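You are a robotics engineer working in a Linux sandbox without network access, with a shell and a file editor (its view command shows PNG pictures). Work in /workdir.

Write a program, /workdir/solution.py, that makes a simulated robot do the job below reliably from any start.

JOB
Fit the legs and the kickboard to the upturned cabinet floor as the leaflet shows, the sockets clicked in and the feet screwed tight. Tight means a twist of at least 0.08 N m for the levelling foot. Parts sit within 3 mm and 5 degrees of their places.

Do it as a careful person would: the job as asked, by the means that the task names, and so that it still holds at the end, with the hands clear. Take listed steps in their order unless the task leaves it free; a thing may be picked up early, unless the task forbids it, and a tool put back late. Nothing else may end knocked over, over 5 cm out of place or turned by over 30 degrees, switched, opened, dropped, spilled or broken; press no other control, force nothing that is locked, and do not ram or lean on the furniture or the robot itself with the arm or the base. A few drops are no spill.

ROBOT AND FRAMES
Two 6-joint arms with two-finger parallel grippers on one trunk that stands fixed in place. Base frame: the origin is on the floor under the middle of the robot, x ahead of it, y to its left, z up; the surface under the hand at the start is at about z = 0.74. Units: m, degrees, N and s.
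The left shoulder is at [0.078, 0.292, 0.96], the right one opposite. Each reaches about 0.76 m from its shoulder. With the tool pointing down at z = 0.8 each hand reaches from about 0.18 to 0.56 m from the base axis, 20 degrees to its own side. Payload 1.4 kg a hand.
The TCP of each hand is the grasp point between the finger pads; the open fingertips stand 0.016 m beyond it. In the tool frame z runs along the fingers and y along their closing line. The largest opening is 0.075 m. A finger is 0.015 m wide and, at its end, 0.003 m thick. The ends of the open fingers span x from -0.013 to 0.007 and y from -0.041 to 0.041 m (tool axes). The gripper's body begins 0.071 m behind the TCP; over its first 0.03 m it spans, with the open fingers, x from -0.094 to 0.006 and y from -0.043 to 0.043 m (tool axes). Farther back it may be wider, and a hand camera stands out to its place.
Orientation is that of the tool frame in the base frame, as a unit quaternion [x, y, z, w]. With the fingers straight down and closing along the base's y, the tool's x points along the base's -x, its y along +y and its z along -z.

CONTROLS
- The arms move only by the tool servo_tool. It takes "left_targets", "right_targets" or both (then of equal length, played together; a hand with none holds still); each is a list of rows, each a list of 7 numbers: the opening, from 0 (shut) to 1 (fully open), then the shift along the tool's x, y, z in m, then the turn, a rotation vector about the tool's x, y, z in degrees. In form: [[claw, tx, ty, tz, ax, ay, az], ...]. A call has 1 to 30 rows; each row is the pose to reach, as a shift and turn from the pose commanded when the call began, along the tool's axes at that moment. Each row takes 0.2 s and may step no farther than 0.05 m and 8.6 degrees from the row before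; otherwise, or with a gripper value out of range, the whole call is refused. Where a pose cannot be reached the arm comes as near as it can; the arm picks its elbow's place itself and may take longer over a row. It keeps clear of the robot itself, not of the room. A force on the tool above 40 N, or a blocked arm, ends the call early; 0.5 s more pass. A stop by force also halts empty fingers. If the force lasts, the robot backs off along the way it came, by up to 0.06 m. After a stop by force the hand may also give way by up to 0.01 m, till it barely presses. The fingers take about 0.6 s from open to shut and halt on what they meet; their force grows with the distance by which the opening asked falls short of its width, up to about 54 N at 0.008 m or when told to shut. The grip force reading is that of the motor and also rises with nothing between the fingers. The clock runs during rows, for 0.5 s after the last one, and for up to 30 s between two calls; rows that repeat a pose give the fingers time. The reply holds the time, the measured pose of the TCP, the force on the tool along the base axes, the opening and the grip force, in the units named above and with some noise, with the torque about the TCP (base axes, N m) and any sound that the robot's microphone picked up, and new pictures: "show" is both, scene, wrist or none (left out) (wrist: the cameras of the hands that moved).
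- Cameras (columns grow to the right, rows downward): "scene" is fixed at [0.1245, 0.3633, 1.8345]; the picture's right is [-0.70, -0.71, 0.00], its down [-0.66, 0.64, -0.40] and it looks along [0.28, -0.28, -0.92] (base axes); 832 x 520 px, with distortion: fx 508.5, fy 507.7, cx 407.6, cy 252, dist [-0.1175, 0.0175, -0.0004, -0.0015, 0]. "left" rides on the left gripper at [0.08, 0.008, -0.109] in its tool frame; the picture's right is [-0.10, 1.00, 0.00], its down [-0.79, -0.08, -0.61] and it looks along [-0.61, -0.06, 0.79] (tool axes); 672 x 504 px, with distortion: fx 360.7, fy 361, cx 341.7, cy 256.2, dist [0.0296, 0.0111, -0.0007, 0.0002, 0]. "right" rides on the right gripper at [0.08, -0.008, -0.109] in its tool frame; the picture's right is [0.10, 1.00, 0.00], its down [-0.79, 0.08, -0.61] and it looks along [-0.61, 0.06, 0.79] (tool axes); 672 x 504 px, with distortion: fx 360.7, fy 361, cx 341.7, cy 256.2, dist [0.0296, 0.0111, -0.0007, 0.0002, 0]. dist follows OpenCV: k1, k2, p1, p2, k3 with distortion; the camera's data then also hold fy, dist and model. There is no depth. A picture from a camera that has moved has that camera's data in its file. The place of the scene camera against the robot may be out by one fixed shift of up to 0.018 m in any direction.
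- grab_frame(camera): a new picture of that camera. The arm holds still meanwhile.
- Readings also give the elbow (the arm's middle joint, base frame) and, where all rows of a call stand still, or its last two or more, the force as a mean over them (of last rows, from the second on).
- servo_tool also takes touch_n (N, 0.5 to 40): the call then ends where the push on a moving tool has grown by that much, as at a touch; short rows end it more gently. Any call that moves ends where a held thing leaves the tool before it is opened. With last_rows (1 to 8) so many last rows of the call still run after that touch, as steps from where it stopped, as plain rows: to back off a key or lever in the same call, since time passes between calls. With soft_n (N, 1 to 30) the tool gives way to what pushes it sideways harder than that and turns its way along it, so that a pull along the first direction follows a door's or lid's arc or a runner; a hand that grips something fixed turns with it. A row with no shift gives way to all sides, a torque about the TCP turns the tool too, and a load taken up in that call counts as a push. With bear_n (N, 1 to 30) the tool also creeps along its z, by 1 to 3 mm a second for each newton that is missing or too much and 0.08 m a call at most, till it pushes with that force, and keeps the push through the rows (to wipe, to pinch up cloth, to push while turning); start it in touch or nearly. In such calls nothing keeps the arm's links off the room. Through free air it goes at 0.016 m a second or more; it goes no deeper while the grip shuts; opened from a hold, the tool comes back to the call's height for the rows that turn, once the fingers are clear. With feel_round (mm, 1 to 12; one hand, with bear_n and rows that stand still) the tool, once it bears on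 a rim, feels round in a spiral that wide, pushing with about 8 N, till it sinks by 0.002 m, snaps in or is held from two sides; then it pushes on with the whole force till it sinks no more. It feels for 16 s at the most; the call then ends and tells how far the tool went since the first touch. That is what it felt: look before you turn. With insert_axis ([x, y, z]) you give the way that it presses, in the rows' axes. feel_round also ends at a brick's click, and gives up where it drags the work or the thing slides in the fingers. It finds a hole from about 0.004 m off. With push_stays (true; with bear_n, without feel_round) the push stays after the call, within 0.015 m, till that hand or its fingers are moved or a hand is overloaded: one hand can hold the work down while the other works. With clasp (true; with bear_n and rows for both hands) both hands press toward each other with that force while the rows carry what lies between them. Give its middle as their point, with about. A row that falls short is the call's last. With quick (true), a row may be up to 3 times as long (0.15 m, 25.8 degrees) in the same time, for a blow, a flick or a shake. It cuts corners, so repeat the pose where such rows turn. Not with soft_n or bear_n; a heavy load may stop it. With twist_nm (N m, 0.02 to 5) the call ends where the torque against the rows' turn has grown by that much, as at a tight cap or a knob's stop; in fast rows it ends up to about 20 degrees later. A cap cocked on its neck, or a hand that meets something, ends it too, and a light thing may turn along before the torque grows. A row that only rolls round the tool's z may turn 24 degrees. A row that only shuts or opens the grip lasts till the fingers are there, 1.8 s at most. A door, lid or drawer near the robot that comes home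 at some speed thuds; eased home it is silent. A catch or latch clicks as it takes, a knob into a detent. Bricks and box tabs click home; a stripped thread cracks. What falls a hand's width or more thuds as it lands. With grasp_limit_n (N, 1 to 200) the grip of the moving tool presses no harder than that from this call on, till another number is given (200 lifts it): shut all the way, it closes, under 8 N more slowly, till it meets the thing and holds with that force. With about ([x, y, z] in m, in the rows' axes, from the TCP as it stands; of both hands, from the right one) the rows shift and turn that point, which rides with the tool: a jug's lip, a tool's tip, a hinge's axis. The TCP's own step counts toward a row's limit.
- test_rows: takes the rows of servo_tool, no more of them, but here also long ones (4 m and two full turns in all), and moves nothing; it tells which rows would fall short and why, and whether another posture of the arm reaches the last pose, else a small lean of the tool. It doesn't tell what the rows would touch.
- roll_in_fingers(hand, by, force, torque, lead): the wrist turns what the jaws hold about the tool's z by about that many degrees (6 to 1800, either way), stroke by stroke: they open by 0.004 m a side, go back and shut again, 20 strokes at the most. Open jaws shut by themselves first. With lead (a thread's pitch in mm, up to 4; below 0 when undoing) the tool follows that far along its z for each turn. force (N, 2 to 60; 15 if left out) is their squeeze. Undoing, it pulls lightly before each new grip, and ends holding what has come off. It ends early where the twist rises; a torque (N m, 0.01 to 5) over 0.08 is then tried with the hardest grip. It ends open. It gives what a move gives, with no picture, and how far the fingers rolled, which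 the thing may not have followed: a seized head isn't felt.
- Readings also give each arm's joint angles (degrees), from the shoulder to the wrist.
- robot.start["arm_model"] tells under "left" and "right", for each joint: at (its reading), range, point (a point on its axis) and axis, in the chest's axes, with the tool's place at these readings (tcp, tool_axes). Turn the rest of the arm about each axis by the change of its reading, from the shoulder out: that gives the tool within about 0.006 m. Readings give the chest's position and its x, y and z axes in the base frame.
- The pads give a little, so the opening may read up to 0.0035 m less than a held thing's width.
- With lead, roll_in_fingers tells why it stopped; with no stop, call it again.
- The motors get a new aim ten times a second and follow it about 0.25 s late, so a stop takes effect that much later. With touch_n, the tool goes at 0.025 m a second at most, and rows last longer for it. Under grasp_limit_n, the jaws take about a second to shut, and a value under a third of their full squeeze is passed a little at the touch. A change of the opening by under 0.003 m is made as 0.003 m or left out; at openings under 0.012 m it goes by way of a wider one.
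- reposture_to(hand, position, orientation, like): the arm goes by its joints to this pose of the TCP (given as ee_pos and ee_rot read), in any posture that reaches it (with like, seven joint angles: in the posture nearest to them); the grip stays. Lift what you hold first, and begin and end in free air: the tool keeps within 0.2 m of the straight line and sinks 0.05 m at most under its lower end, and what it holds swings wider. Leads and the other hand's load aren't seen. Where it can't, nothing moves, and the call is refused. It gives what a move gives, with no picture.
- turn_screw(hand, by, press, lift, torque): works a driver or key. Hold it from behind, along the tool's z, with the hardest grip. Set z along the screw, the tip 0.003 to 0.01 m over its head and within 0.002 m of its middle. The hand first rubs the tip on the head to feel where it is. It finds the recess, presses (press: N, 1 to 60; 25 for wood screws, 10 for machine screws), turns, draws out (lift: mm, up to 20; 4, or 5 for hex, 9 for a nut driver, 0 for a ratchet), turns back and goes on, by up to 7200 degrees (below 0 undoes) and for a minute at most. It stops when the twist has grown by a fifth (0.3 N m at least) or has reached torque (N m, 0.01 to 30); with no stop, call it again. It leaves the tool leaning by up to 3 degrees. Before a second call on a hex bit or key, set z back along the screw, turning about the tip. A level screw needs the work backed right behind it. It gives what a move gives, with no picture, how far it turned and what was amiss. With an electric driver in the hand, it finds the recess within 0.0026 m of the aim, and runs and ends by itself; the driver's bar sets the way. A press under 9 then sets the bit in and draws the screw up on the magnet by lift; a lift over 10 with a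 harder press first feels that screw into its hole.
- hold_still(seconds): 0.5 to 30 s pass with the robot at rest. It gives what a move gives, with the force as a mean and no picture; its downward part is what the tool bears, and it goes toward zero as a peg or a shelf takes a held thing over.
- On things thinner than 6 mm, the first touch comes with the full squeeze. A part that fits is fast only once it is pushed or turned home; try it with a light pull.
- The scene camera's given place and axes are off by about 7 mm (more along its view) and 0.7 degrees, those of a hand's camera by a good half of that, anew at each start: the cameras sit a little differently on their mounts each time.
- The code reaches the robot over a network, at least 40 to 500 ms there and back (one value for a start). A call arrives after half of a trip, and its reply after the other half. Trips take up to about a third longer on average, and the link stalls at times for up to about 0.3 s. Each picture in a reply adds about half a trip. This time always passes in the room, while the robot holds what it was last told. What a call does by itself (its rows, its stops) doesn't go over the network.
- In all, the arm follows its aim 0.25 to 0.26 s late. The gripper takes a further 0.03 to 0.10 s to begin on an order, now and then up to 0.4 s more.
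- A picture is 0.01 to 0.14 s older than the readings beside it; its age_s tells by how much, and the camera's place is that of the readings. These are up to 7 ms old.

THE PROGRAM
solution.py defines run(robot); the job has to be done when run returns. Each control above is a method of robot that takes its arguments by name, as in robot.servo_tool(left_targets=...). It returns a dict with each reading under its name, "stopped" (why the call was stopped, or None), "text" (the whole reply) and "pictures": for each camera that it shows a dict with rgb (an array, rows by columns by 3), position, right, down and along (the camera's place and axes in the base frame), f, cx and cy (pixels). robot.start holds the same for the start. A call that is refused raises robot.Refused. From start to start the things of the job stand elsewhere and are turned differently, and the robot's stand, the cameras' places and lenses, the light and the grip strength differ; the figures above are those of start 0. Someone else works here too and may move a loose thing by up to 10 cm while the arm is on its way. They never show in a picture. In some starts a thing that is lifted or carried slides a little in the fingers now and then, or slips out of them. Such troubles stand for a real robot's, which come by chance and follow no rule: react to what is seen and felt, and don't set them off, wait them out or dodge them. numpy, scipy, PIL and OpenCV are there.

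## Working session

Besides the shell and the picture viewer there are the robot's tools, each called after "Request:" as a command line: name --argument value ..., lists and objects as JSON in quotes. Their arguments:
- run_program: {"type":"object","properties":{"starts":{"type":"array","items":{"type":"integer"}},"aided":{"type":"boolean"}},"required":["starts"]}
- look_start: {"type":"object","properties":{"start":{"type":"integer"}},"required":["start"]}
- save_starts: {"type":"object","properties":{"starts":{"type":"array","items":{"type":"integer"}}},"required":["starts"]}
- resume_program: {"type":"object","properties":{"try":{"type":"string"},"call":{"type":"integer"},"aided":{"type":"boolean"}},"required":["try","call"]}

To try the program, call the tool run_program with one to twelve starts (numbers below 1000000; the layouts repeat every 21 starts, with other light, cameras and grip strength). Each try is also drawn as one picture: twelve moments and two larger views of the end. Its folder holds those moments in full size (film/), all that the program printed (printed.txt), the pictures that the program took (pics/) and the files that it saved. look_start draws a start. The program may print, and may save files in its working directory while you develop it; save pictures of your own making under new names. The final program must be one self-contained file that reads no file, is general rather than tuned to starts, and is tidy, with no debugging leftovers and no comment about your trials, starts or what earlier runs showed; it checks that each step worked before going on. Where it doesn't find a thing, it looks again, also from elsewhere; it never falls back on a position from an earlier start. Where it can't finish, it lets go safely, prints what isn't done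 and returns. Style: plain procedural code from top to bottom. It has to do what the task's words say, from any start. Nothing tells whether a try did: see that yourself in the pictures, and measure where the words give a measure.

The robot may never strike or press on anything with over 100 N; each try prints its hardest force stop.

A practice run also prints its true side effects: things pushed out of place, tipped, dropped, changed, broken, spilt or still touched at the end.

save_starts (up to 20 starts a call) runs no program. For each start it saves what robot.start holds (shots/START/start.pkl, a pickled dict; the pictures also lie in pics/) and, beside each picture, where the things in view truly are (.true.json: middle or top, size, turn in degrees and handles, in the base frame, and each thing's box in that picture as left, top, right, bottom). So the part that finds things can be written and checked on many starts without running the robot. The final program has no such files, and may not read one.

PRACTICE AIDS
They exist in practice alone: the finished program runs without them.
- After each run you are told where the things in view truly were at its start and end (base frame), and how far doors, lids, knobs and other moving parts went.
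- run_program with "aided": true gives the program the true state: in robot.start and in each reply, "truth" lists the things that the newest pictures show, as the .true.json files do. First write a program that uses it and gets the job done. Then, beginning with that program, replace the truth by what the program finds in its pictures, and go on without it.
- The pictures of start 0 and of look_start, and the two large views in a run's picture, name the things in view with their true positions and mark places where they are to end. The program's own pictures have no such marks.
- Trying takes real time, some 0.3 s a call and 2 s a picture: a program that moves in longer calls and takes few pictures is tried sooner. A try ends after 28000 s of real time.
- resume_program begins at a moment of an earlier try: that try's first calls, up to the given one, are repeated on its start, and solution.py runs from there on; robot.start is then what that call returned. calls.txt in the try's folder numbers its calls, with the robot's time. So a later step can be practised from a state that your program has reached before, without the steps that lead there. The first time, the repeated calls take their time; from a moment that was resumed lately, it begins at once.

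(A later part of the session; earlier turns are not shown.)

```bash
cd /workdir; cat src/p60_planning.py; cat src/p65_handling.py
```

```text
# ---------------------------------------------------------------- planning moves

PAD = np.array([-0.002, 0.0, 0.008])
SIGHT_LINE = np.linspace((0.08, 0.0, -0.13), PAD, 12)
# Per part: its width in the fingers, how low on it their tips may go, the least height of the
# pads' middle, how much higher the very tips still hold it, and the grip force.
HOLDS = {"socket": (0.046, 0.0185, 0.027, 0.008, 200), "leg": (0.032, 0.05, 0.06, 0.023, 200),
         "clip": (0.042, 0.003, 0.008, 0.003, 22), "foot": (0.053, 0.042, 0.052, 0.009, 200),
         "board": (0.016, 0.093, 0.1, 0.0, 200)}
# Per part: its height over the floor when it is home, how far above that it enters, and how
# far off it may be there.
FITS = {"socket": (-0.010, 0.010, 0.0013), "leg": (0.0057, 0.0223, 0.002),
        "clip": (0.028, 0.073, 0.0013), "foot": (0.0703, 0.030, 0.002),
        "board": (0.0, 0.032, 0.002)}
# Per part: in how many turns it fits, the most that the hand may slant while fitting it, and the
# most strain.
LIMITS = {"socket": (4, 29, 0.2), "leg": (4, 41, 0.34), "clip": (1, 41, 0.34),
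          "foot": (12, 41, 0.34), "board": (1, 91, 0.9)}
SIDE_REST = {"socket": 105 * DEG, "leg": 90 * DEG, "foot": 88 * DEG}


def open_width(kind):
    return float(np.clip(HOLDS[kind][0] + 0.02, 0.045, WIDEST))


def reach_width(kind):
    """The opening for taking a part up; the board isn't seen on the last of the way."""
    return 0.066 if kind == "board" else open_width(kind)


def grip_choices(kind):
    """Rows of yaw, pitch, shift (mm), whether only the tips hold, and what the choice costs."""
    if kind == "board":
        return [(yaw, pitch, shift, 0, (shift / 240) ** 2) for yaw, pitch, shift in
                product((0, 180), range(-60, 61, 3), range(-50, 51, 10))]
    yaws = [yaw for yaw in np.arange(0, 360, 7.5) if kind != "clip" or abs(yaw % 180 - 90) < 38]
    pitches = range(-40, 61, 4) if kind == "clip" else range(-135, 136, 5)
    rows = [(yaw, pitch, 0, 0, 0.0) for yaw, pitch in product(yaws, pitches)]
    for shift, cost, least in ((0, 0.06, 0), (8, 0.09, 0), (15, 0.14, 0), (-6, 0.2, 50), (-10, 0.3, 55)):
        rows += [(yaw, pitch, shift, 1, cost) for yaw, pitch in product(yaws, range(least, 76, 3))]
    return rows


def grips_of(kind):
    """Tool poses, in a part's frame, that hold it, and their costs."""
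    width, low, middle, spare, _ = HOLDS[kind]
    yaw, pitch, shift, shallow, cost = np.array(grip_choices(kind), float).T
    turns = hand_turn(yaw * DEG, pitch * DEG)
    depth = -(turns @ (np.array([(-0.010, 0, 0.016), (0.007, 0, 0.016)]) - PAD).T)[:, 2].min(1)
    pads = np.c_[MM * shift * np.cos(yaw * DEG), MM * shift * np.sin(yaw * DEG),
                 np.maximum(low + depth, middle) + shallow * spare]
    grips = frame(turns, pads) @ frame(place=-PAD)
    balls = hand_balls(width + 0.004)
    gap = distance_to({"kind": kind, "pose": np.eye(4)}, apply(grips, balls[:, :3])) - balls[:, 3]
    good = (gap.min(1) > 0) & (gap[:, -len(BODY_BALLS):].min(1) > 0.003)
    return grips[good], cost[good]


GRIPS = {kind: grips_of(kind) for kind in HOLDS}


def home_of(kind, seat, turn=0.0):
    """A part's fitted pose in the floor's frame."""
    place = np.array([0, 0.0985, 0]) if kind == "board" else SEATS[seat]
    return frame(rot_z(turn), place + FITS[kind][0] * UP)


def backed_off(tools, distance):
    """Tool poses drawn back, halfway between straight up and along the fingers."""
    return shifted(tools, distance * unit(UP - tools[..., :3, 2]))


def is_tippy(thing):
    return thing["kind"] in ("leg", "foot", "board", "leaflet") and "seat" not in thing


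def strain(hand, tools, opening, things, rise=0.035, slack=0.0, most=np.inf):
    """What it costs the hand to work at each tool pose and over it; infinite where it can't.

    most limits the cost of the posture itself. With a slack of 1, the margins that a plan keeps
    may be used up.
    """
    shape, tools = tools.shape[:-2], tools.reshape(-1, 4, 4)
    things = [dict(thing, tippy=is_tippy(thing)) for thing in things]
    cost = np.full(len(tools), np.inf)
    keep = np.nonzero(leeway(joints_for(hand, tools)) > (1.5 - 3.5 * slack) * DEG)[0]
    q, above = joints_for(hand, tools[keep]), joints_for(hand, shifted(tools[keep], rise * UP))
    pads, wrist = apply(tools[keep], PAD), chain(hand, q)[1][:, 3:5, :2]
    total = (np.linalg.norm(wrist - pads[:, None, :2], axis=-1).sum(1) + 0.02 * np.abs(q[:, 5])
             + 0.03 * np.maximum(1 - leeway(q) / (10 * DEG), 0)
             + 0.5 * np.maximum(48 * DEG - np.minimum(q, above)[:, 2], 0))
    gap = np.where((leeway(above) > -(1 + 3.5 * slack) * DEG) & (total < most), 1.0, -1.0)
    backed = joints_for(hand, backed_off(tools[keep], 0.025))
    for postures in (q, backed, above, backed - RUN_UP):
        clear = np.nonzero(gap > -0.003 * slack)[0]
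        for part in np.array_split(clear, len(clear) // 4000 + 1) if len(clear) else []:
            outer, own = clearance(hand, postures[part], opening, things)
            gap[part] = np.min([gap[part], outer, own / 1.7], 0)
    for board in (thing for thing in things if thing["kind"] == "board"):
        total += 0.3 * (distance_to(board, apply(tools[keep], SIGHT_LINE)).min(-1) < 0.003)
    for failed in WORLD["failed"]:
        total += 0.08 * ((np.linalg.norm(pads - failed[:3, 3], axis=1) < 0.07)
                         & ((tools[keep, :3, :3] * failed[:3, :3]).sum((1, 2)) > 2.9))
    total += 0.45 * np.maximum(1 - gap / 0.008, 0) ** 2
    cost[keep] = np.where(gap > -0.003 * slack, total, np.inf)
    return cost.reshape(shape)


def turns_of(kind):
    return np.arange(LIMITS[kind][0]) * 2 * np.pi / LIMITS[kind][0]


def seat_costs(hand, thing, seat, grips, slack=0.0):
    """Per turn of the part and grip, the cost of fitting it at a seat."""
    kind = thing["kind"]
    things = [t for t in obstacles(thing) if t.get("seat") != seat or kind in ("leg", "board")]
    upright = grips[:, 2, 2] < -np.cos((LIMITS[kind][1] + 8 * slack) * DEG)
    costs = np.full((LIMITS[kind][0], len(grips)), np.inf)
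    tools = (WORLD["floor"]["pose"] @ home_of(kind, seat, turns_of(kind)))[:, None] @ grips[upright]
    costs[:, upright] = strain(hand, tools, open_width(kind), things, FITS[kind][1] + 0.012, slack,
                               LIMITS[kind][2] + 0.25 * slack)
    return costs


def pick_costs(hand, thing, poses, grips, slack=0.0):
    """Per pose of a part and grip, the cost of taking it up or putting it down there."""
    tools = poses[..., None, :, :] @ grips
    slant = np.abs(tools[..., 2, 1])
    level = slant < np.sin(np.where(poses[..., None, 2, 2] < 0.96, 36, 8 + 12 * slack) * DEG)
    costs = np.full(level.shape, np.inf)
    costs[level] = 0.4 * strain(hand, tools[level], reach_width(thing["kind"]), obstacles(thing),
                                slack=slack)
    return costs + 0.4 * slant + 2.5 * np.maximum(STRAIGHT - joints_for(hand, tools)[..., 2], 0)


def takings(thing):
    """The poses in which a part can be taken.

    The board's top may be drawn near in its stand. Where that isn't enough the fingers lean more,
    and the board swings into line with them as it comes out.
    """
    pose = thing["pose"]
    if not any(distance_to(stand, pose[:3, 3]) < 0 for stand in things_of("stand")):
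        return pose[None]
    side, low, high = np.sign(pose[0, 1]), frame(place=0.012 * UP), frame(place=0.1 * UP)
    leans = np.clip(6 * DEG - side * np.arcsin(pose[2, 1]), 0, 7 * DEG) * np.array([0, 0.5, 1])
    poses = pose @ low @ frame(rot_x(side * leans)) @ inverse(low)
    swung_out = poses[-1] @ high @ frame(rot_x(side * np.arange(12, 21, 2) * DEG)) @ inverse(high)
    return np.concatenate([poses, swung_out]) if WORLD["slack"] else poses


def skew_of(thing, poses):
    """By how much the fingers meet a part too far askew if they take it as in these poses."""
    return np.maximum(np.arccos(np.minimum(poses[..., :3, 2] @ thing["pose"][:3, 2], 1)) - 10 * DEG, 0)


def taking_costs(hand, thing, grips):
    """Per way of taking a part and grip, the cost; fingers that are askew have to take its middle."""
    poses = takings(thing)
    skew = skew_of(thing, poses)[:, None]
    costs = pick_costs(hand, thing, poses, grips, WORLD["slack"]) + 1.2 * skew
    return np.where((skew > 0) & (np.abs(apply(grips, PAD)[:, 0]) > 0.011), np.inf, costs)


def picks_of(thing):
    """Per hand and grip, the cost of taking a part from where it is."""
    grips, costs = GRIPS[thing["kind"]]
    return {hand: taking_costs(hand, thing, grips).min(0) + costs for hand in HANDS}


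def fits_of(thing, seat):
    """Per hand and grip, the cost of fitting a part at a seat."""
    grips, costs = GRIPS[thing["kind"]]
    firm = costs < 0.1
    fits = {hand: np.full(len(grips), np.inf) for hand in HANDS}
    for hand in HANDS:
        fits[hand][firm] = (seat_costs(hand, thing, seat, grips[firm], WORLD["slack"] / 2).min(0)
                            + 7 * costs[firm])
    return fits


def is_fallen(thing):
    return tilt_of(thing["pose"]) > 20 * DEG


def board_rests(board):
    """Poses in which the board can stand free on the table, the roomiest first."""
    poses = frame(rot_z(np.arange(0, 360, 15) * DEG)[:, None], level_grid(*AREA, 0.04).reshape(-1, 3))
    poses = poses.reshape(-1, 4, 4)
    borne = apply(poses, [(-0.1, 0, 0), (0.1, 0, 0)])[..., :2]
    poses = poses[(borne @ WORLD["ground"][:, :2].T + WORLD["ground"][:, 2]).max((1, 2)) < 0.01]
    spine = apply(poses, box(np.linspace(-0.17, 0.17, 12), [0], (0.01, 0.06)))
    gap = np.min([distance_to(t, spine).min(1) - 0.02 * (t["kind"] in COUNTS)
                  for t in obstacles(board) + [TRUNK]], 0)
    order = np.argsort(-np.minimum(gap, 0.08) + WORLD["random"].uniform(0, 0.02, len(gap)))
    return poses[order[gap[order] > 0.025][:500]]


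def rest_poses(thing):
    """Poses in which a part can be put down: the small ones on the cabinet floor's free middle."""
    kind, pose = thing["kind"], thing["pose"]
    if kind == "board":
        return board_rests(thing)
    spots = apply(WORLD["floor"]["pose"], box((-0.035, 0.035), (-0.075, -0.025, 0.025, 0.075), [0]))
    for other in obstacles(thing, WORLD["floor"]):
        spots = spots[distance_to(other, spots + 0.02 * UP) > 0.045]
    tilts = [np.eye(3)]
    if is_fallen(thing) and kind in SIDE_REST:
        tilts.append(rot_x(SIDE_REST[kind]) @ rot_z(np.arctan2(pose[2, 0], pose[2, 1])))
    poses = np.array([resting(kind, rot_z(yaw * DEG) @ tilt)
                      for tilt in tilts for yaw in range(0, 360, 15)])
    poses = shifted(poses, -middle_of({"kind": kind, "pose": poses}) * (1, 1, 0))
    return shifted(poses, spots[:, None]).reshape(-1, 4, 4)


def some_of(costs, count):
    """Indices of some cheap choices, not all alike."""
    order = np.argsort(costs + WORLD["random"].uniform(0, 0.06, len(costs)))[:count]
    return order[np.isfinite(costs[order])]


def staged_plan(thing, picks, fits):
    """The first move of the cheapest way to a seat that puts the part down on the way."""
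    poses, (grips, costs) = rest_poses(thing), GRIPS[thing["kind"]]
    level = (np.abs((thing["pose"] @ grips)[:, 2, 1]) < np.sin(4 * DEG)) & (costs == 0)
    chosen = {hand: np.unique(np.concatenate([some_of(picks[hand], 60), some_of(fits[hand], 90),
                                              np.nonzero(level & is_fallen(thing))[0]]))
              for hand in HANDS}
    rests = {hand: pick_costs(hand, thing, poses, grips[chosen[hand]], WORLD["slack"] / 2)
             for hand in HANDS}
    to_go = np.full(len(poses), np.inf)
    for _ in range(3):
        onward = {hand: np.minimum(fits[hand][chosen[hand]], 0.3 + (rests[hand] + to_go[:, None])
                                   .min(0, initial=np.inf)) + costs[chosen[hand]] for hand in HANDS}
        to_go = np.min([(rests[hand] + onward[hand]).min(1, initial=np.inf) for hand in HANDS], 0)
    plan, least = None, np.inf
    for hand in HANDS:
        total = picks[hand][chosen[hand]] + rests[hand] + to_go[:, None]
        if total.min(initial=np.inf) < least:
            least, (pose, grip) = total.min(), peak(-total)
            plan = {"hand": hand, "thing": thing, "seat": None, "pose": poses[pose],
                    "grip": grips[chosen[hand][grip]]}
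    return plan


def plan_move(things, seats):
    """The next move: share the parts out to the seats, and serve the farthest seat first."""
    picks = [picks_of(thing) for thing in things]
    fits = [fits_of(things[0], seat) for seat in seats]
    direct = np.array([[[pick[hand] + fit[hand] for hand in HANDS] for fit in fits] for pick in picks])
    staged = np.array([[0.7 + min(min(pick[hand].min() for hand in HANDS), 5)] for pick in picks])
    table = np.minimum(direct.min((2, 3)), staged)
    ahead = apply(WORLD["floor"]["pose"], SEATS[seats])[:, 0]
    for i, j in sorted(zip(*linear_sum_assignment(table)), key=lambda pair: -ahead[pair[1]]):
        plan = staged_plan(things[i], picks[i], fits[j]) if staged[i, 0] <= table[i, j] < 5 else None
        if plan:
            return plan
        if np.isfinite(direct[i, j].min()):
            side, grip = peak(-direct[i, j])
            return {"hand": HANDS[side], "thing": things[i], "seat": seats[j],
                    "grip": GRIPS[things[i]["kind"]][0][grip]}
    return None


def loose_parts(*but):
    return [t for t in obstacles(*but) if t["kind"] in COUNTS and "seat" not in t]


def aside_plan(thing):
    """A move that puts a part out of the way."""
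    return staged_plan(thing, picks_of(thing), fits_of(thing, 2))


def clearing_plan(things, seats):
    """A move that takes away what keeps the hands from these parts."""
    everything = WORLD["things"]
    middles = np.array([middle_of(thing) for thing in things])
    for blocker in sorted(loose_parts(*things), key=lambda t: distance_to(t, middles).min())[:4]:
        WORLD["things"] = obstacles(blocker)
        freed = plan_move(things, seats)
        WORLD["things"] = everything
        plan = freed and aside_plan(blocker)
        if plan:
            return plan
    return None


def next_move(kind, seats):
    """The next move toward fitting parts of a kind; a part that lies on a seat goes first."""
    homes = WORLD["floor"]["pose"] @ np.array([home_of(kind, seat) for seat in seats])
    points = apply(np.vstack([homes, over(homes, FITS[kind][1])]), SKINS[kind])
    blockers = [t for t in loose_parts() if distance_to(t, points).min() < 0.004]
    things = blockers[:1] or [t for t in loose_parts() if t["kind"] == kind]
    if not things:
        raise RuntimeError("a %s isn't to be found" % kind)
    for WORLD["slack"] in (0.0, 0.5, 1.0):
        if things[0]["kind"] == kind:
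            plan = plan_move(things, seats) or clearing_plan(things, seats)
        else:
            plan = aside_plan(things[0])
        if plan:
            return plan
    raise RuntimeError("no hand can take a %s to its place" % kind)


# ---------------------------------------------------------------- taking parts up and putting them down

NARROW = (5, 4, 3, 2)
SURE = {"socket": 0.82, "leg": 0.82, "clip": 0.72, "foot": 0.72}


def better(*fits):
    return max(fits, key=lambda fit: fit["share"])


def measure(view, thing, slack, reaches=(22, 11, 5, 3, 2)):
    """Fit a thing in a view. A wide search may catch on other edges, so a narrow one competes."""
    fit = fit_turned([view], thing, slack, reaches)
    if fit["share"] < 0.88:
        fit = better(fit, fit_turned([view], thing, slack, NARROW))
    dbg_fit("m", [view], [thing], surroundings(thing), fit)  #D
    return fit


def standing(pose, height):
    return frame(rot_z(yaw_of(pose)), (*pose[:2, 3], height))


def sight_part(view, thing):
    """Where a view has a part that is at rest; one that hardly shows is taken to be as it was."""
    fit = measure(view, thing, slack_of(thing) * (2, 2, 2, 1, 1, 1))
    if fit["edges"] < 25:
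        return thing["pose"]
    if fit["share"] < 0.52:
        raise RuntimeError("a %s isn't where it was" % thing["kind"])
    return fit["pose"]


def holds(hand, kind):
    allowed = {"foot": 0.008, "board": 0.011}.get(kind, 0.005)
    return abs(ARMS[hand]["opening"] + 0.001 - HOLDS[kind][0]) < allowed


def grasp(hand, kind, force):
    relax(hand, claw=0.0, rest=5, grasp_limit_n=force)
    dbg_arm("shut", hand)  #D
    if not holds(hand, kind):
        set_claw(hand, reach_width(kind))
        raise RuntimeError("the fingers missed the %s" % kind)


def follow_up(planned, seen, kind):
    """The planned pose of a part, put where it is seen; a round one keeps its turn."""
    if kind in ("clip", "board"):
        return seen
    axis = np.cross(planned[:3, 2], seen[:3, 2])
    return frame(turn_of(axis) @ planned[:3, :3], seen[:3, 3])


def look_before(hand, thing, tool):
    """Go toward a part and look at it. Returns its pose as the camera has it."""
    kind = thing["kind"]
    if kind == "board":
        top = apply(thing["pose"], box((-0.15, 0.15), [0], [0.115]))
        q = best_lookout(hand, [[thing]], top)
    else:
        q = joints_for(hand, backed_off(tool, 0.05))
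        q = q if leeway(q) > -2 * DEG else joints_for(hand, drawn_up(hand, tool, 0.04))
    reply = travel(hand, q, claw=reach_width(kind) / WIDEST, rest=2, show="wrist")
    view = hand_view(hand, reply)
    return sight_board(view, thing["pose"], False) if kind == "board" else sight_part(view, thing)


def look_again(hand, reply, thing):
    """The pose of a part between the fingers, if the camera shows it well; else as it was."""
    if thing["kind"] == "board":
        return thing["pose"]
    fit = measure(hand_view(hand, reply), thing, slack_of(thing) / 2, (10, 5, 3, 2))
    if fit["edges"] > 60 and fit["share"] < 0.4:
        raise RuntimeError("a %s isn't where it was" % thing["kind"])
    return fit["pose"] if fit["share"] > 0.75 and fit["count"] > 30 else thing["pose"]


def reach_round(hand, thing, planned, grip):
    """Line the open fingers up just over a part, and bring them down beside it."""
    kind = thing["kind"]
    tool = follow_up(planned, thing["pose"], kind) @ grip
    balls, backs = hand_balls(0.0), np.arange(0.012, 0.055, 0.004)[:, None]
    gap = distance_to(thing, apply(backed_off(tool, backs), balls[:, :3])) - balls[:, 3]
    back = backs[(gap[:-1].min(1) < 0.003).sum()]
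    for allowed in (0.002, 0.003, 0.004):
        reply = run_in(hand, joints_for(hand, backed_off(tool, back)), show="wrist")
        thing["pose"] = look_again(hand, reply, thing)
        tool = follow_up(planned, thing["pose"], kind) @ grip
        dbg_arm("poised %.0f" % (back[0] / MM), hand, backed_off(tool, back))  #D
        miss = (inverse(backed_off(tool, back)) @ tool_now(hand))[:3, 3]
        if np.abs(miss * (0.3, 1, 0.3)).max() < allowed:
            break
    for allowed in (0.003, 0.004, 0.005):
        reply = unhindered(hand, glide(hand, tool, 0.12, rest=2, show="wrist"))
        thing["pose"] = look_again(hand, reply, thing)
        tool = follow_up(planned, thing["pose"], kind) @ grip
        dbg_arm("at grasp", hand, tool)  #D
        if np.linalg.norm((inverse(tool) @ tool_now(hand))[:3, 3] * (1, 0.6, 1)) < allowed:
            break


def pick(plan):
    """Take a part up, looking at it on the way down. Tells whether it was where the plan had it."""
    hand, thing, grip = plan["hand"], plan["thing"], plan["grip"]
    kind, planned = thing["kind"], thing["pose"]
    costs = taking_costs(hand, thing, grip[None])[:, 0]
    taken = takings(thing)[costs.argmin()]
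    askew = skew_of(thing, taken) > 0
    park(other_hand(hand))
    seen = look_before(hand, thing, taken @ grip)
    thing["pose"] = frame(seen[:3, :3], (*seen[:2, 3], planned[2, 3]))
    change = step_between(planned, thing["pose"])
    turned = abs(wrap(change[5], 2 * np.pi / LIMITS[kind][0])) > 12 * DEG
    if np.linalg.norm(change[:3]) > 0.007 or tilt_of(inverse(planned) @ seen) > 7 * DEG or (
            turned and kind != "foot" and not is_fallen(thing)):
        return False
    if kind == "board":
        seen = shifted(taken, change[:3])
        travel(hand, joints_for(hand, backed_off(seen @ grip, 0.04)))
    sighted = dict(thing, pose=seen)
    reach_round(hand, sighted, planned, grip)
    grasp(hand, kind, 25 if askew else HOLDS[kind][4])
    held = inverse(tool_now(hand)) @ sighted["pose"]
    held[1, 3] -= apply(held, apply(grip, PAD))[1]
    ARMS[hand]["held"] = {"thing": thing, "grip": held}
    if askew:
        ease_out(hand)
    lift_clear(hand)
    return True


def ease_out(hand):
    """Draw a board that is held askew out of its stand; it swings into line as it comes.

    It slips from the fingers if its top is too far back, and jams if that is too far forward.
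    """
    start = tool_now(hand)
    goal, inward = start, unit(start[:3, 1] * (1, 1, 0)) * -np.sign(start[0, 1])
    for _ in range(25):
        height = tool_now(hand)[2, 3]
        dbg_arm("ease", hand, goal)  #D
        if height > start[2, 3] + 0.024:
            set_claw(hand, 0.0, 6, grasp_limit_n=HOLDS["board"][4])
            return
        if ARMS[hand]["opening"] > 0.0205:
            goal = shifted(goal, 0.003 * inward)
        elif goal[2, 3] < height + 0.05:
            goal = shifted(goal, 0.006 * UP - 0.002 * inward * np.sign(goal[2, 3] - height - 0.008))
        else:
            break
        unhindered(hand, follow(hand, joints_for(hand, goal)))
    raise RuntimeError("the board sticks in its stand")


def drawn_up(hand, tool, rise):
    """A tool pose drawn straight up, and tipped as far as the arm's reach needs it."""
    across, tips = chain(hand, joints_for(hand, tool))[2][1], np.arange(0, 19, 2) * DEG
    poses = np.array([moved(tool, np.r_[rise * UP, -tip * across]) for tip in tips])
    q = joints_for(hand, poses)
    spare = np.minimum(leeway(q) + 3 * DEG, q[:, 2] - 30 * DEG)
    return poses[(np.minimum(spare, 0) - 0.2 * tips).argmax()]


def raised(hand, rise):
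    return drawn_up(hand, tool_now(hand), rise)


def lift_clear(hand):
    """Raise the held part until it is out of whatever it stood in or on."""
    kind = ARMS[hand]["held"]["thing"]["kind"]
    skin = apply(part_now(hand), SKINS[kind])
    rises = np.arange(0.035, 0.1, 0.005)
    spare = np.min([distance_to(t, skin + rises[:, None, None] * UP).min(1) for t in obstacles()], 0)
    goal = raised(hand, rises[np.argmax(spare > 0.012)])
    unhindered(hand, glide(hand, goal, 0.2))
    dbg_arm("lifted", hand, goal)  #D
    if goal[2, 3] - tool_now(hand)[2, 3] > 0.022:
        raise RuntimeError("the %s doesn't come up" % kind)


def part_now(hand):
    return tool_now(hand) @ ARMS[hand]["held"]["grip"]


def tool_for(hand, part):
    return part @ inverse(ARMS[hand]["held"]["grip"])


def over(pose, height):
    return shifted(pose, np.multiply.outer(height, UP))


def height_over(hand, pose):
    return part_now(hand)[2, 3] - pose[2, 3]


def measure_grip(view, search=True):
    """Find how the part sits in the fingers; it may have slid or swung. Tells if it was found."""
    held = ARMS[view["hand"]]["held"]
    kind, fits = held["thing"]["kind"], []
    slides = np.arange(0, 0.043 if kind == "leg" else 0.015, 0.007)
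    for swing, slide in product((0, 10, -10, 20, -20), slides) if search else [(0, 0)]:
        pose = view["tool"] @ frame(rot_y(swing * DEG)) @ held["grip"]
        thing = {"kind": kind, "pose": shifted(pose, -slide * UP)}
        fits.append(measure(view, thing, np.r_[spread(4, 2.3)[:5], 0.05 if search else 0.02]))
        if fits[-1]["share"] > SURE[kind]:
            break
    fit = better(*fits)
    found = fit["share"] > SURE[kind] - 0.2 * search
    if found:
        held["grip"] = inverse(view["tool"]) @ fit["pose"]
    return found


def showing_place(hand, part):
    """A posture near to that pose of the held part, where its outline shows best."""
    held = ARMS[hand]["held"]
    shifts = np.vstack([prism(circle(0.06, 10), 0, 0.015), prism(circle(0.03, 5), 0.02, 0.05)])
    postures = joints_for(hand, tool_for(hand, shifted(part, shifts)))
    scores = np.minimum(room(hand, postures) - 0.012, np.minimum(leeway(postures) + 2 * DEG, 0))
    merits = (1 - 4 * shifts[:, 2]) * np.clip(postures[:, 2] / STRAIGHT, 0, 1) ** 3
    for k in np.nonzero(scores == 0)[0]:
        view = view_from(hand, postures[k])
        thing = {"kind": held["thing"]["kind"], "pose": view["tool"] @ held["grip"]}
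        channels = visible_edges(view, [thing], drawn(), 10)[2]
        scores[k] = (1 / (channels ** 2).sum(1)).sum() * merits[k]
    return postures[scores.argmax()]


def show_part(hand, near):
    """Measure the held part near a pose."""
    kind = ARMS[hand]["held"]["thing"]["kind"]
    view = hand_view(hand, travel(hand, showing_place(hand, near), rest=2, show="wrist"))
    if not holds(hand, kind) or not measure_grip(view):
        raise RuntimeError("the %s isn't in the fingers as it was" % kind)


def lower(hand, pose, height, force, side=0.0, step=0.002, **options):
    """Take the held part down to a height over a pose, with a push of that force."""
    kind, start = ARMS[hand]["held"]["thing"]["kind"], height_over(hand, pose)
    heights = np.linspace(start, height, int(abs(start - height) / step) + 3)[1:]
    postures = joints_for(hand, tool_for(hand, over(pose, heights)))
    load = jacobian(hand, postures[-1], pose[:3, 3])[:3].T @ (side - force * UP)
    reply = follow(hand, postures, load=load, rest=2, **options)
    dbg_part("lower %.0f %s" % (height / MM, force), hand, pose)  #D
    if not holds(hand, kind):
        raise RuntimeError("the %s has left the fingers" % kind)
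    return reply


def let_go(hand):
    """Open without strain on the part, and draw the hand up. Returns the view from there."""
    thing = ARMS[hand]["held"]["thing"]
    thing["pose"], ARMS[hand]["held"] = part_now(hand), None
    relax(hand)
    goal = raised(hand, 0.045)
    set_claw(hand, open_width(thing["kind"]))
    dbg_arm("open", hand)  #D
    return hand_view(hand, unhindered(hand, glide(hand, goal, rest=2, show="wrist")))


def best_rest(hand, wanted=None):
    """The wanted pose for putting the held part down, unless another suits the grip far better."""
    held = ARMS[hand]["held"]
    poses = rest_poses(dict(held["thing"], pose=part_now(hand)))
    poses = poses if wanted is None else np.concatenate([wanted[None], poses])
    costs = pick_costs(hand, held["thing"], poses, inverse(held["grip"])[None], 1.0)[:, 0]
    if wanted is not None:
        costs += 0.3 * np.linalg.norm(poses - wanted, axis=(1, 2)) ** 0.5
    if not np.isfinite(costs.min(initial=np.inf)):
        raise RuntimeError("there is no place to put the %s down" % held["thing"]["kind"])
    return poses[costs.argmin()]


def put_down(hand, wanted=None):
    """Set the held part down, to take it anew."""
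    thing = ARMS[hand]["held"]["thing"]
    pose = best_rest(hand, wanted)
    if thing["kind"] == "board":
        show_board(hand, over(pose, 0.05), [])
    else:
        show_part(hand, over(pose, 0.04))
    pose = best_rest(hand, pose)
    travel(hand, joints_for(hand, tool_for(hand, over(pose, 0.025))), 0.6)
    run_in(hand, joints_for(hand, tool_for(hand, over(pose, 0.006))))
    for height in (-0.001, -0.003, -0.005):
        if height > -0.004 or height_over(hand, pose) > 0.001:
            lower(hand, pose, height, 0)
    view = let_go(hand)
    thing["pose"] = frame(pose[:3, :3], (*thing["pose"][:2, 3], pose[2, 3]))
    if thing["kind"] == "board":
        seen = sight_board(hand_view(other_hand(hand)), thing["pose"], False)
    else:
        seen = sight_part(view, thing)
    thing["pose"] = frame(seen[:3, :3], (*seen[:2, 3], pose[2, 3]))
```

```bash
cd /workdir; cat src/p70_fitting.py src/p80_board.py
```

```text
# ---------------------------------------------------------------- fitting the small parts

THREAD = 0.012
PITCH = 0.004
# Per part: the heights over home and the pushes by which it goes down, once it has entered.
WAYS_DOWN = {"socket": [(-0.0005, force) for force in (8, 16, 22, 28, 33)],
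             "leg": [(0.002, 0), (-0.001, 4)],
             "clip": [(0.055, 0), (0.04, 0), (0.022, 0), (0.005, 0), (-0.001, 4)],
             "foot": [(THREAD + 0.008, 0), (THREAD + 0.002, 0), (THREAD - 0.002, 0)]}


def fitted(kind, seat):
    return next((t for t in things_of(kind) if t.get("seat") == seat), None)


def floor_near(view, seat, others):
    """The floor's pose as a view has it, weighted toward one seat."""
    things = floor_things(WORLD["floor"]["pose"])
    things.insert(0, things.pop(seat + 1))
    things += [t for t in obstacles() if "seat" in t and t["kind"] in ("socket", "leg")]
    others = drawn(WORLD["floor"], *things) + others
    slack = np.r_[0.006, 0.006, 0.002, 0.005, 0.005, 0.02]
    fit = fit_edges([view], things, others, slack, (10, 5, 3, 2))
    if fit["share"] < 0.85:
        fit = better(fit, *(fit_edges([view], things, others, slack, reaches)
                            for reaches in (NARROW, (18, 10, 5, 3, 2))))
    dbg_fit("floor", [view], things, others, fit)  #D
    if fit["share"] < 0.55 or fit["count"] < 25:
        raise RuntimeError("the cabinet floor isn't where it was")
    move_floor(standing(fit["pose"], FLOOR_TOP) @ frame(place=-SEATS[seat]))
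    return fit["pose"] @ frame(place=-SEATS[seat])


def sight_home(view, seat, target):
    """The held part's fitted pose as a view has it; target gives it in the floor's frame."""
    held = ARMS[view["hand"]]["held"]
    held["thing"]["pose"] = view["tool"] @ held["grip"]
    return floor_near(view, seat, [held["thing"]]) @ target


def best_target(hand, seat):
    """The held part's fitted pose in the floor's frame, turned as suits the grip."""
    held = ARMS[hand]["held"]
    kind = held["thing"]["kind"]
    costs = seat_costs(hand, held["thing"], seat, inverse(held["grip"])[None], 1.0)[:, 0]
    if not np.isfinite(costs.min()):
        raise RuntimeError("the %s can't be fitted as it is held" % kind)
    return home_of(kind, seat, turns_of(kind)[costs.argmin()])


def line_up(hand, seat):
    """Measure the held part beside its seat and bring it over that. Returns its target."""
    rim = FITS[ARMS[hand]["held"]["thing"]["kind"]][1]
    show_part(hand, over(WORLD["floor"]["pose"] @ best_target(hand, seat), rim + 0.018))
    target = best_target(hand, seat)
    waiting = tool_for(hand, over(WORLD["floor"]["pose"] @ target, rim + 0.016))
    if leeway(joints_for(hand, waiting)) > -4 * DEG:
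        travel(hand, joints_for(hand, waiting), 0.6)
    return target


def hover(hand, seat, target, home):
    """Bring the held part to just over the rim. Returns its fitted pose and whether it is true.

    The second joint alone lets the part down the last bit, so the part waits on that joint's arc.
    """
    kind = ARMS[hand]["held"]["thing"]["kind"]
    rim = over(home, FITS[kind][1])
    drop = jacobian(hand, joints_for(hand, tool_for(hand, rim)), rim[:3, 3])[:3, 1]
    drop /= -drop[2]
    reply = run_in(hand, joints_for(hand, tool_for(hand, shifted(rim, -0.005 * drop))), show="wrist")
    for trims in range(5):
        view = hand_view(hand, reply)
        if kind == "socket":
            measure_grip(view, False)
        home = sight_home(view, seat, target)
        place = part_now(hand)[:3, 3]
        miss = place - over(home, FITS[kind][1])[:3, 3]
        height, miss = miss[2], miss + miss[2] * drop
        dbg("hover", kind, trims, height / MM, (miss / MM).round(1))  #D
        if height < 0.013 and np.linalg.norm(miss) < FITS[kind][2]:
            return home, True
        if trims == 4 or not 0.0005 < height < 0.013 or np.linalg.norm(miss) > 0.008:
            return home, False
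        reply = trim(hand, place, miss, show="wrist")


def let_down(hand, rim):
    """Lower the held part to just under a rim, by the second joint alone."""
    goal = posture(hand)
    goal[1] -= (height_over(hand, rim) + 0.002) / jacobian(hand, goal, rim[:3, 3])[2, 1]
    for more in (0.2, 0.7, 1.2):
        follow(hand, np.linspace(posture(hand), goal + (0, more * DEG, 0, 0, 0, 0), 5)[1:])
        dbg_part("dropped", hand, rim)  #D
        if height_over(hand, rim) < 0.0005:
            return


def enter(hand, seat, target):
    """Let the held part down on its seat until it sinks in. Returns its fitted pose, if it does."""
    kind = ARMS[hand]["held"]["thing"]["kind"]
    rim, depth = FITS[kind][1], 0.005 if kind == "socket" else 0.008
    home = WORLD["floor"]["pose"] @ target
    for attempt in range(4):
        home, true = hover(hand, seat, target, home)
        if not true:
            continue
        let_down(hand, over(home, rim))
        height = min(rim - depth, height_over(hand, home) - 0.001)
        view = hand_view(hand, lower(hand, home, height, 0, show="wrist"))
        home = sight_home(view, seat, target)
        miss = apply(inverse(over(home, rim)), part_now(hand)[:3, 3])
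        dbg_part("landed %d" % attempt, hand, over(home, rim))  #D
        allowed = (0.01 if miss[2] < -0.007 else 0.003 if miss[2] < -0.4 * depth
                   else 0.0008 * (kind == "socket"))
        if np.hypot(*miss[:2]) < allowed:
            return home
    return None


def push_home(hand, seat, target, home):
    """Take a part that has entered all the way down. Tells whether it got there."""
    kind = ARMS[hand]["held"]["thing"]["kind"]
    WORLD["sounds"] = ""
    for height, force in WAYS_DOWN[kind]:
        lower(hand, home, height, force)
        if kind == "socket" and "snap" in WORLD["sounds"]:
            return True
        if height_over(hand, home) > height + 0.012:
            return False
    for _ in range(3):
        view = hand_view(hand, relax(hand, show="wrist"))
        measure_grip(view, False)
        home = sight_home(view, seat, target)
        miss = step_between(over(home, THREAD * (kind == "foot")), part_now(hand))
        dbg("pushed", kind, mmd(miss))  #D
        square = kind != "clip" or abs(miss[5]) < 2 * DEG
        if square and miss[2] < (0.0012 if kind == "socket" else 0.004):
            return True
        lower(hand, home, *WAYS_DOWN[kind][-1])
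    return False


def seated_pose(kind, seat, pose):
    """A part's pose on its seat, if a measured pose in the floor's frame is about that."""
    keyed = kind in ("socket", "leg")
    home = home_of(kind, seat, yaw_of(pose) - keyed * wrap(yaw_of(pose), np.pi / 2))
    miss, thread = pose[:3, 3] - home[:3, 3], THREAD * (kind == "foot")
    dbg("seated?", kind, mmd(step_between(home, pose)), yaw_of(pose) / DEG)  #D
    proud = {"socket": 0.005 if "snap" in WORLD["sounds"] else 0.0025,
             "foot": THREAD + 0.007}.get(kind, 0.005)
    if np.hypot(*miss[:2]) > 0.005 or tilt_of(pose) > 6 * DEG or miss[2] > proud:
        return None
    if abs(yaw_of(pose)) > {"clip": 4, "board": 1.4}.get(kind, 180) * DEG:
        return None
    return WORLD["floor"]["pose"] @ over(home, np.clip(miss[2], 0, thread))


def on_thread(hand):
    """Whether the hand holds a foot that is in its leg, and would lift the leg with it."""
    starts = apply(WORLD["floor"]["pose"], SEATS + (FITS["foot"][0] + THREAD) * UP)
    return (ARMS[hand]["held"]["thing"]["kind"] == "foot"
            and np.linalg.norm(starts - part_now(hand)[:3, 3], axis=1).min() < 0.009)


def fit_part(hand, seat):
    """Fit the held part, and see that it stays."""
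    thing = ARMS[hand]["held"]["thing"]
    kind = thing["kind"]
    for _ in range(4):
        target = line_up(hand, seat)
        home = enter(hand, seat, target)
        if (home is not None and push_home(hand, seat, target, home)) or on_thread(hand):
            break
        rise = FITS[kind][1] + 0.018 - height_over(hand, WORLD["floor"]["pose"] @ target)
        unhindered(hand, glide(hand, raised(hand, max(rise, 0.005)), 0.2))
    else:
        raise RuntimeError("the %s doesn't go into its place" % kind)
    view = let_go(hand)
    target = over(target, THREAD * (kind == "foot"))
    thing["pose"] = WORLD["floor"]["pose"] @ target
    floor = floor_near(view, seat, [])
    thing["pose"] = floor @ target
    fit = measure(view, thing, spread(3, 3), (10, 5, 3, 2))
    pose = seated_pose(kind, seat, inverse(floor) @ fit["pose"])
    dbg_truth(kind, thing["pose"][:2, 3])  #D
    if fit["share"] < 0.5 or pose is None:
        raise RuntimeError("the %s hasn't stayed in its place" % kind)
    thing.update(seat=seat, pose=pose)


# ---------------------------------------------------------------- screwing the feet in

KNOB = 0.055


def widest_stroke(hand, top, things):
    """Tool turns for the widest clockwise stroke about a foot, with as little pitch as will do."""
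    bearing = bearing_of(hand, top)
    best, most = [], 0
    for pitch in np.arange(0, 42, 4) * DEG:
        turns = hand_turn(bearing + np.arange(78, -79, -6) * DEG, pitch)
        costs = strain(hand, frame(turns, top) @ frame(place=-PAD), WIDEST, things, 0.012, most=0.4)
        labels, count = ndimage.label(costs < 0.5)
        for label in range(1, count + 1):
            worth = (1 - costs[labels == label]).sum() * np.exp(-pitch / (45 * DEG))
            if worth > most:
                best, most = turns[labels == label], worth
    return most, hand, best


def knob_of(foot):
    return apply(foot["pose"], KNOB * UP)


def sight_foot(view, foot):
    """Measure a foot in its leg. Returns how far it has yet to go in."""
    slack = np.r_[0.003, 0.003, 0.003, 0.02, 0.02, 0.3]
    fit = measure(view, foot, slack, (14, 6, 3, 2))
    for shift in prism(circle(0.006, 6), 0, 0)[:6]:
        if fit["share"] < 0.7:
            start = dict(foot, pose=shifted(foot["pose"], shift))
            fit = better(fit, measure(view, start, slack, (22, 11, 5, 3, 2)))
    if fit["share"] < 0.5:
        raise RuntimeError("a foot isn't where it was")
    home = WORLD["floor"]["pose"] @ home_of("foot", foot["seat"])
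    height = fit["pose"][2, 3] - home[2, 3]
    foot["pose"] = over(standing(fit["pose"], home[2, 3]), np.clip(height, 0, THREAD))
    dbg("foot height", height / MM)  #D
    dbg_truth("foot", home[:2, 3])  #D
    return height


def turn_in(hand, foot, turns, height):
    """Make a stroke with the held foot, bit by bit near the thread's end. Tells if it got stiff."""
    tool, knob = tool_now(hand), knob_of(foot)
    knob -= tool[:3, 1] * (tool[:3, 1] @ (knob - tool[:3, 3]))
    sink = np.minimum(PITCH * np.arange(len(turns)) / 60, max(height, 0))
    tools = over(frame(turns @ turns[0].T, knob) @ shifted(tool, -knob), -sink)[1:]
    for bit in np.array_split(tools, 1 if height > 0.0065 else len(tools) // 3):
        reply = follow(hand, joints_for(hand, bit), twist_nm=0.15)
        dbg_arm("turned", hand, bit[-1])  #D
        if not holds(hand, "foot"):
            raise RuntimeError("the fingers have slipped off a foot")
        if reply["stopped"] or reply[hand + "_wrist_torque"][2] > 0.26:
            return True
    return False


def resists(hand, knob):
    """Twist the held foot a little further with the hardest grip. Tells whether it stays behind."""
    set_claw(hand, 0.0, 6, grasp_limit_n=200)
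    goal = frame(rot_z(-4 * DEG), knob) @ shifted(tool_now(hand), -knob)
    follow(hand, joints_for(hand, goal), rest=3)
    short = step_between(goal, tool_now(hand))[5]
    dbg_arm("twist", hand, goal)  #D
    relax(hand)
    return short > 1.5 * DEG


def leans(view, foot):
    """Whether a foot stands off its socket's axis, as it does when that has been levered up."""
    sight_foot(view, foot)
    place = apply(inverse(floor_near(view, foot["seat"], [foot])), knob_of(foot))
    dbg("lean", (place - SEATS[foot["seat"]])[:2] / MM)  #D
    return np.linalg.norm((place - SEATS[foot["seat"]])[:2]) > 0.0043


def press_on(hand, foot, turn):
    """Press on a foot with the shut fingers, so that its socket clicks in again."""
    tool = frame(turn, knob_of(foot) + 0.009 * UP) @ frame(place=(0.002, 0, -0.016))
    unhindered(hand, glide(hand, over(tool, 0.02)))
    set_claw(hand, 0.0)
    run_in(hand, joints_for(hand, over(tool, 0.003)))
    WORLD["sounds"] = ""
    for force in (0, 3, 10, 17, 23):
        q = joints_for(hand, over(tool, tool_now(hand)[2, 3] - tool[2, 3] - 0.003))
        reply = follow(hand, q, load=-force * jacobian(hand, q)[2], rest=2)
        dbg_arm("pressed", hand, tool)  #D
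        if reply["stopped"] or "snap" in WORLD["sounds"] or reply[hand + "_wrist_force"][2] > 25:
            break
    unhindered(hand, glide(hand, over(tool, 0.02)))


def screw_tight(foot):
    """Turn a foot in by its knob, stroke by stroke, until it is down and tight, and upright."""
    things = obstacles(foot, fitted("leg", foot["seat"]))
    _, hand, turns = max((widest_stroke(hand, knob_of(foot) - THREAD * UP, things) for hand in HANDS),
                         key=lambda stroke: stroke[0])
    if len(turns) < 5:
        raise RuntimeError("no hand has room to turn a foot")
    dbg("STROKE", hand, len(turns), np.arccos(-turns[0][2, 2]) / DEG)  #D
    park(other_hand(hand))
    reached = middle = len(turns) // 2
    above = drawn_up(hand, frame(turns[middle], knob_of(foot)) @ frame(place=-PAD), 0.03)
    reply = travel(hand, joints_for(hand, above), claw=1.0, rest=2, show="wrist")
    sight_foot(hand_view(hand, reply), foot)
    check_aim(hand)
    unhindered(hand, glide(hand, frame(turns[middle], knob_of(foot)) @ frame(place=-PAD)))
    for _ in range(int(1500 / (6 * len(turns) - 12)) + 4):
        tools = frame(turns[reached::-1], knob_of(foot)) @ frame(place=-PAD)
        reply = unhindered(hand, follow(hand, joints_for(hand, tools), rest=2, show="wrist"))
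        height = sight_foot(hand_view(hand, reply), foot)
        grasp(hand, "foot", 15)
        stiff = turn_in(hand, foot, turns, height)
        reached = int((turns * tool_now(hand)[:3, :3]).sum((1, 2)).argmax())
        sunk = min(PITCH * reached / 60, max(height, 0))
        foot["pose"] = over(foot["pose"], -sunk)
        tight = height - sunk < (0.005 if stiff else 0.002) and resists(hand, knob_of(foot))
        set_claw(hand, WIDEST)
        if tight:
            break
    else:
        raise RuntimeError("a foot doesn't get tight")
    reply = unhindered(hand, glide(hand, raised(hand, 0.03), rest=2, show="wrist"))
    if leans(hand_view(hand, reply), foot):
        press_on(hand, foot, turns[middle])
    foot.update(tight=True, pose=WORLD["floor"]["pose"] @ home_of("foot", foot["seat"]))

# ---------------------------------------------------------------- the kickboard

RAILS = np.array([(-0.115, -0.01, 0.022), (0.115, -0.01, 0.022)])


def best_lookout(hand, groups, points):
    """A clear posture from which the camera measures groups of things best at two points.

    Distances from the camera come out less true, so it shouldn't look along the points' line.
    """
    postures = lookouts(hand, points.mean(0), (0.2, 0.45), 6000)
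    postures = postures[room(hand, postures) > 0.04][:140]
    doubts = []
    for q in postures:
        view = view_from(hand, q)
        doubt = (0.003 * (view["pose"][:3, 3] - points.mean(0)) @ unit(points[1] - points[0])) ** 2
        for group in groups:
            others = drawn(*sum(groups, []), WORLD["floor"]) + sum(
                (other for other in groups if other is not group), [])
            edges, normals, _ = visible_edges(view, group, others, 14, 8.0)
            rows = edge_rows(view, edges, normals, points.mean(0))
            spreads = np.linalg.inv(rows.T @ rows + np.diag(spread(20, 5) ** -2))
            for point in points - points.mean(0):
                carry = np.c_[np.eye(3), np.cross(point, np.eye(3))]
                doubt += np.trace(carry @ spreads @ carry.T)
        doubts.append(doubt)
    if not doubts:
        raise RuntimeError("the %s camera has no place to look from" % hand)
    dbg("lookout", len(doubts), np.sqrt(np.sort(doubts)[:3] / len(points)) / MM, (view_from(hand, postures[np.argmin(doubts)])["pose"][:3, 3] - points.mean(0)) / MM)  #D
    return postures[np.argmin(doubts)]


def floor_group():
    return floor_things(WORLD["floor"]["pose"]) + [
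        t for t in obstacles() if "seat" in t and t["kind"] in ("socket", "leg")]


def sight_board(view, pose, with_floor):
    """The board's pose as a view has it; with the floor in view too, it is set against that."""
    board = {"kind": "board", "pose": pose}
    fits = []
    for sag in (0, 4, -4, 8, -8):
        fits.append(measure(view, dict(board, pose=pose @ frame(rot_y(sag * DEG))), spread(10, 4)))
        if fits[-1]["share"] > 0.68:
            break
    fit = better(*fits)
    if fit["share"] < 0.5:
        raise RuntimeError("the board isn't where it should be")
    if not with_floor:
        return fit["pose"]
    floor = floor_near(view, 2, [dict(board, pose=fit["pose"])])
    return WORLD["floor"]["pose"] @ inverse(floor) @ fit["pose"]


def watch_board(hand, with_floor=True):
    """Measure the held board with the other hand's camera."""
    if not holds(hand, "board"):
        raise RuntimeError("the board has left the fingers")
    pose = sight_board(hand_view(other_hand(hand)), part_now(hand), with_floor)
    ARMS[hand]["held"]["grip"] = inverse(tool_now(hand)) @ pose


def show_board(hand, pose, groups):
    """Carry the board to a pose, and have the other hand's camera watch it."""
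    park(other_hand(hand))
    travel(hand, joints_for(hand, tool_for(hand, pose)), 0.4)
    board = {"kind": "board", "pose": part_now(hand)}
    lookout = best_lookout(other_hand(hand), [[board]] + groups, apply(pose, RAILS))
    travel(other_hand(hand), lookout, rest=2)
    watch_board(hand, bool(groups))


def rail_misses(pose, target):
    """How far each of the board's rails is from its place, in the floor's axes."""
    return apply(inverse(WORLD["floor"]["pose"]) @ pose, RAILS) - apply(target, RAILS)


def slide_on(hand, target):
    """Lean the board on the clips' heads and let its rails down over them. Tells if both went."""
    for _ in range(6):
        waiting = WORLD["floor"]["pose"] @ shifted(target, (0, 0.005, FITS["board"][1]))
        run_in(hand, joints_for(hand, tool_for(hand, waiting)))
        watch_board(hand)
        miss = rail_misses(part_now(hand), target)
        dbg("waiting", (miss / MM).round(1).tolist())  #D
        if abs(miss[:, 0].mean()) < 0.002 and np.ptp(miss[:, 1:], axis=0).max() < 0.004:
            break
    for height, push in ((0.028, 0), (0.022, 0), (0.016, 0), (0.011, 0), (0.005, 0), (-0.001, 2)):
        floor = WORLD["floor"]["pose"]
        lower(hand, floor @ target, height, push, -1.5 * floor[:3, 1] * (height > 0.01), 0.001)
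        watch_board(hand)
        miss = rail_misses(part_now(hand), target)
        dbg("sliding", height / MM, (miss / MM).round(1).tolist())  #D
        if miss[:, 2].max() > max(height + 0.007, 0.016):
            return False
    return miss[:, 2].max() < 0.004 and np.abs(miss[:, 1]).max() < 0.0055


def fit_board(hand):
    """Slide the held board down on the clips, and see that it stays."""
    board, target = ARMS[hand]["held"]["thing"], best_target(hand, 0)
    poses = WORLD["floor"]["pose"] @ shifted(target, box([0], (0.02, 0.014, 0.008), [0.045]))
    elbows = joints_for(hand, tool_for(hand, poses))[:, 2]
    show_board(hand, poses[np.minimum(elbows, 36 * DEG).argmax()], [floor_group()])
    for _ in range(5):
        if slide_on(hand, target):
            break
        lower(hand, WORLD["floor"]["pose"] @ target, FITS["board"][1] + 0.006, 0)
        watch_board(hand)
    else:
        raise RuntimeError("the board doesn't go down on the clips")
    let_go(hand)
    board["pose"] = sight_board(hand_view(other_hand(hand)), board["pose"], True)
    dbg("board", (rail_misses(board["pose"], target) / MM).round(1).tolist())  #D
    if seated_pose("board", 0, inverse(WORLD["floor"]["pose"]) @ board["pose"]) is None:
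        raise RuntimeError("the board hasn't stayed in its place")
    board["seat"] = 0
```

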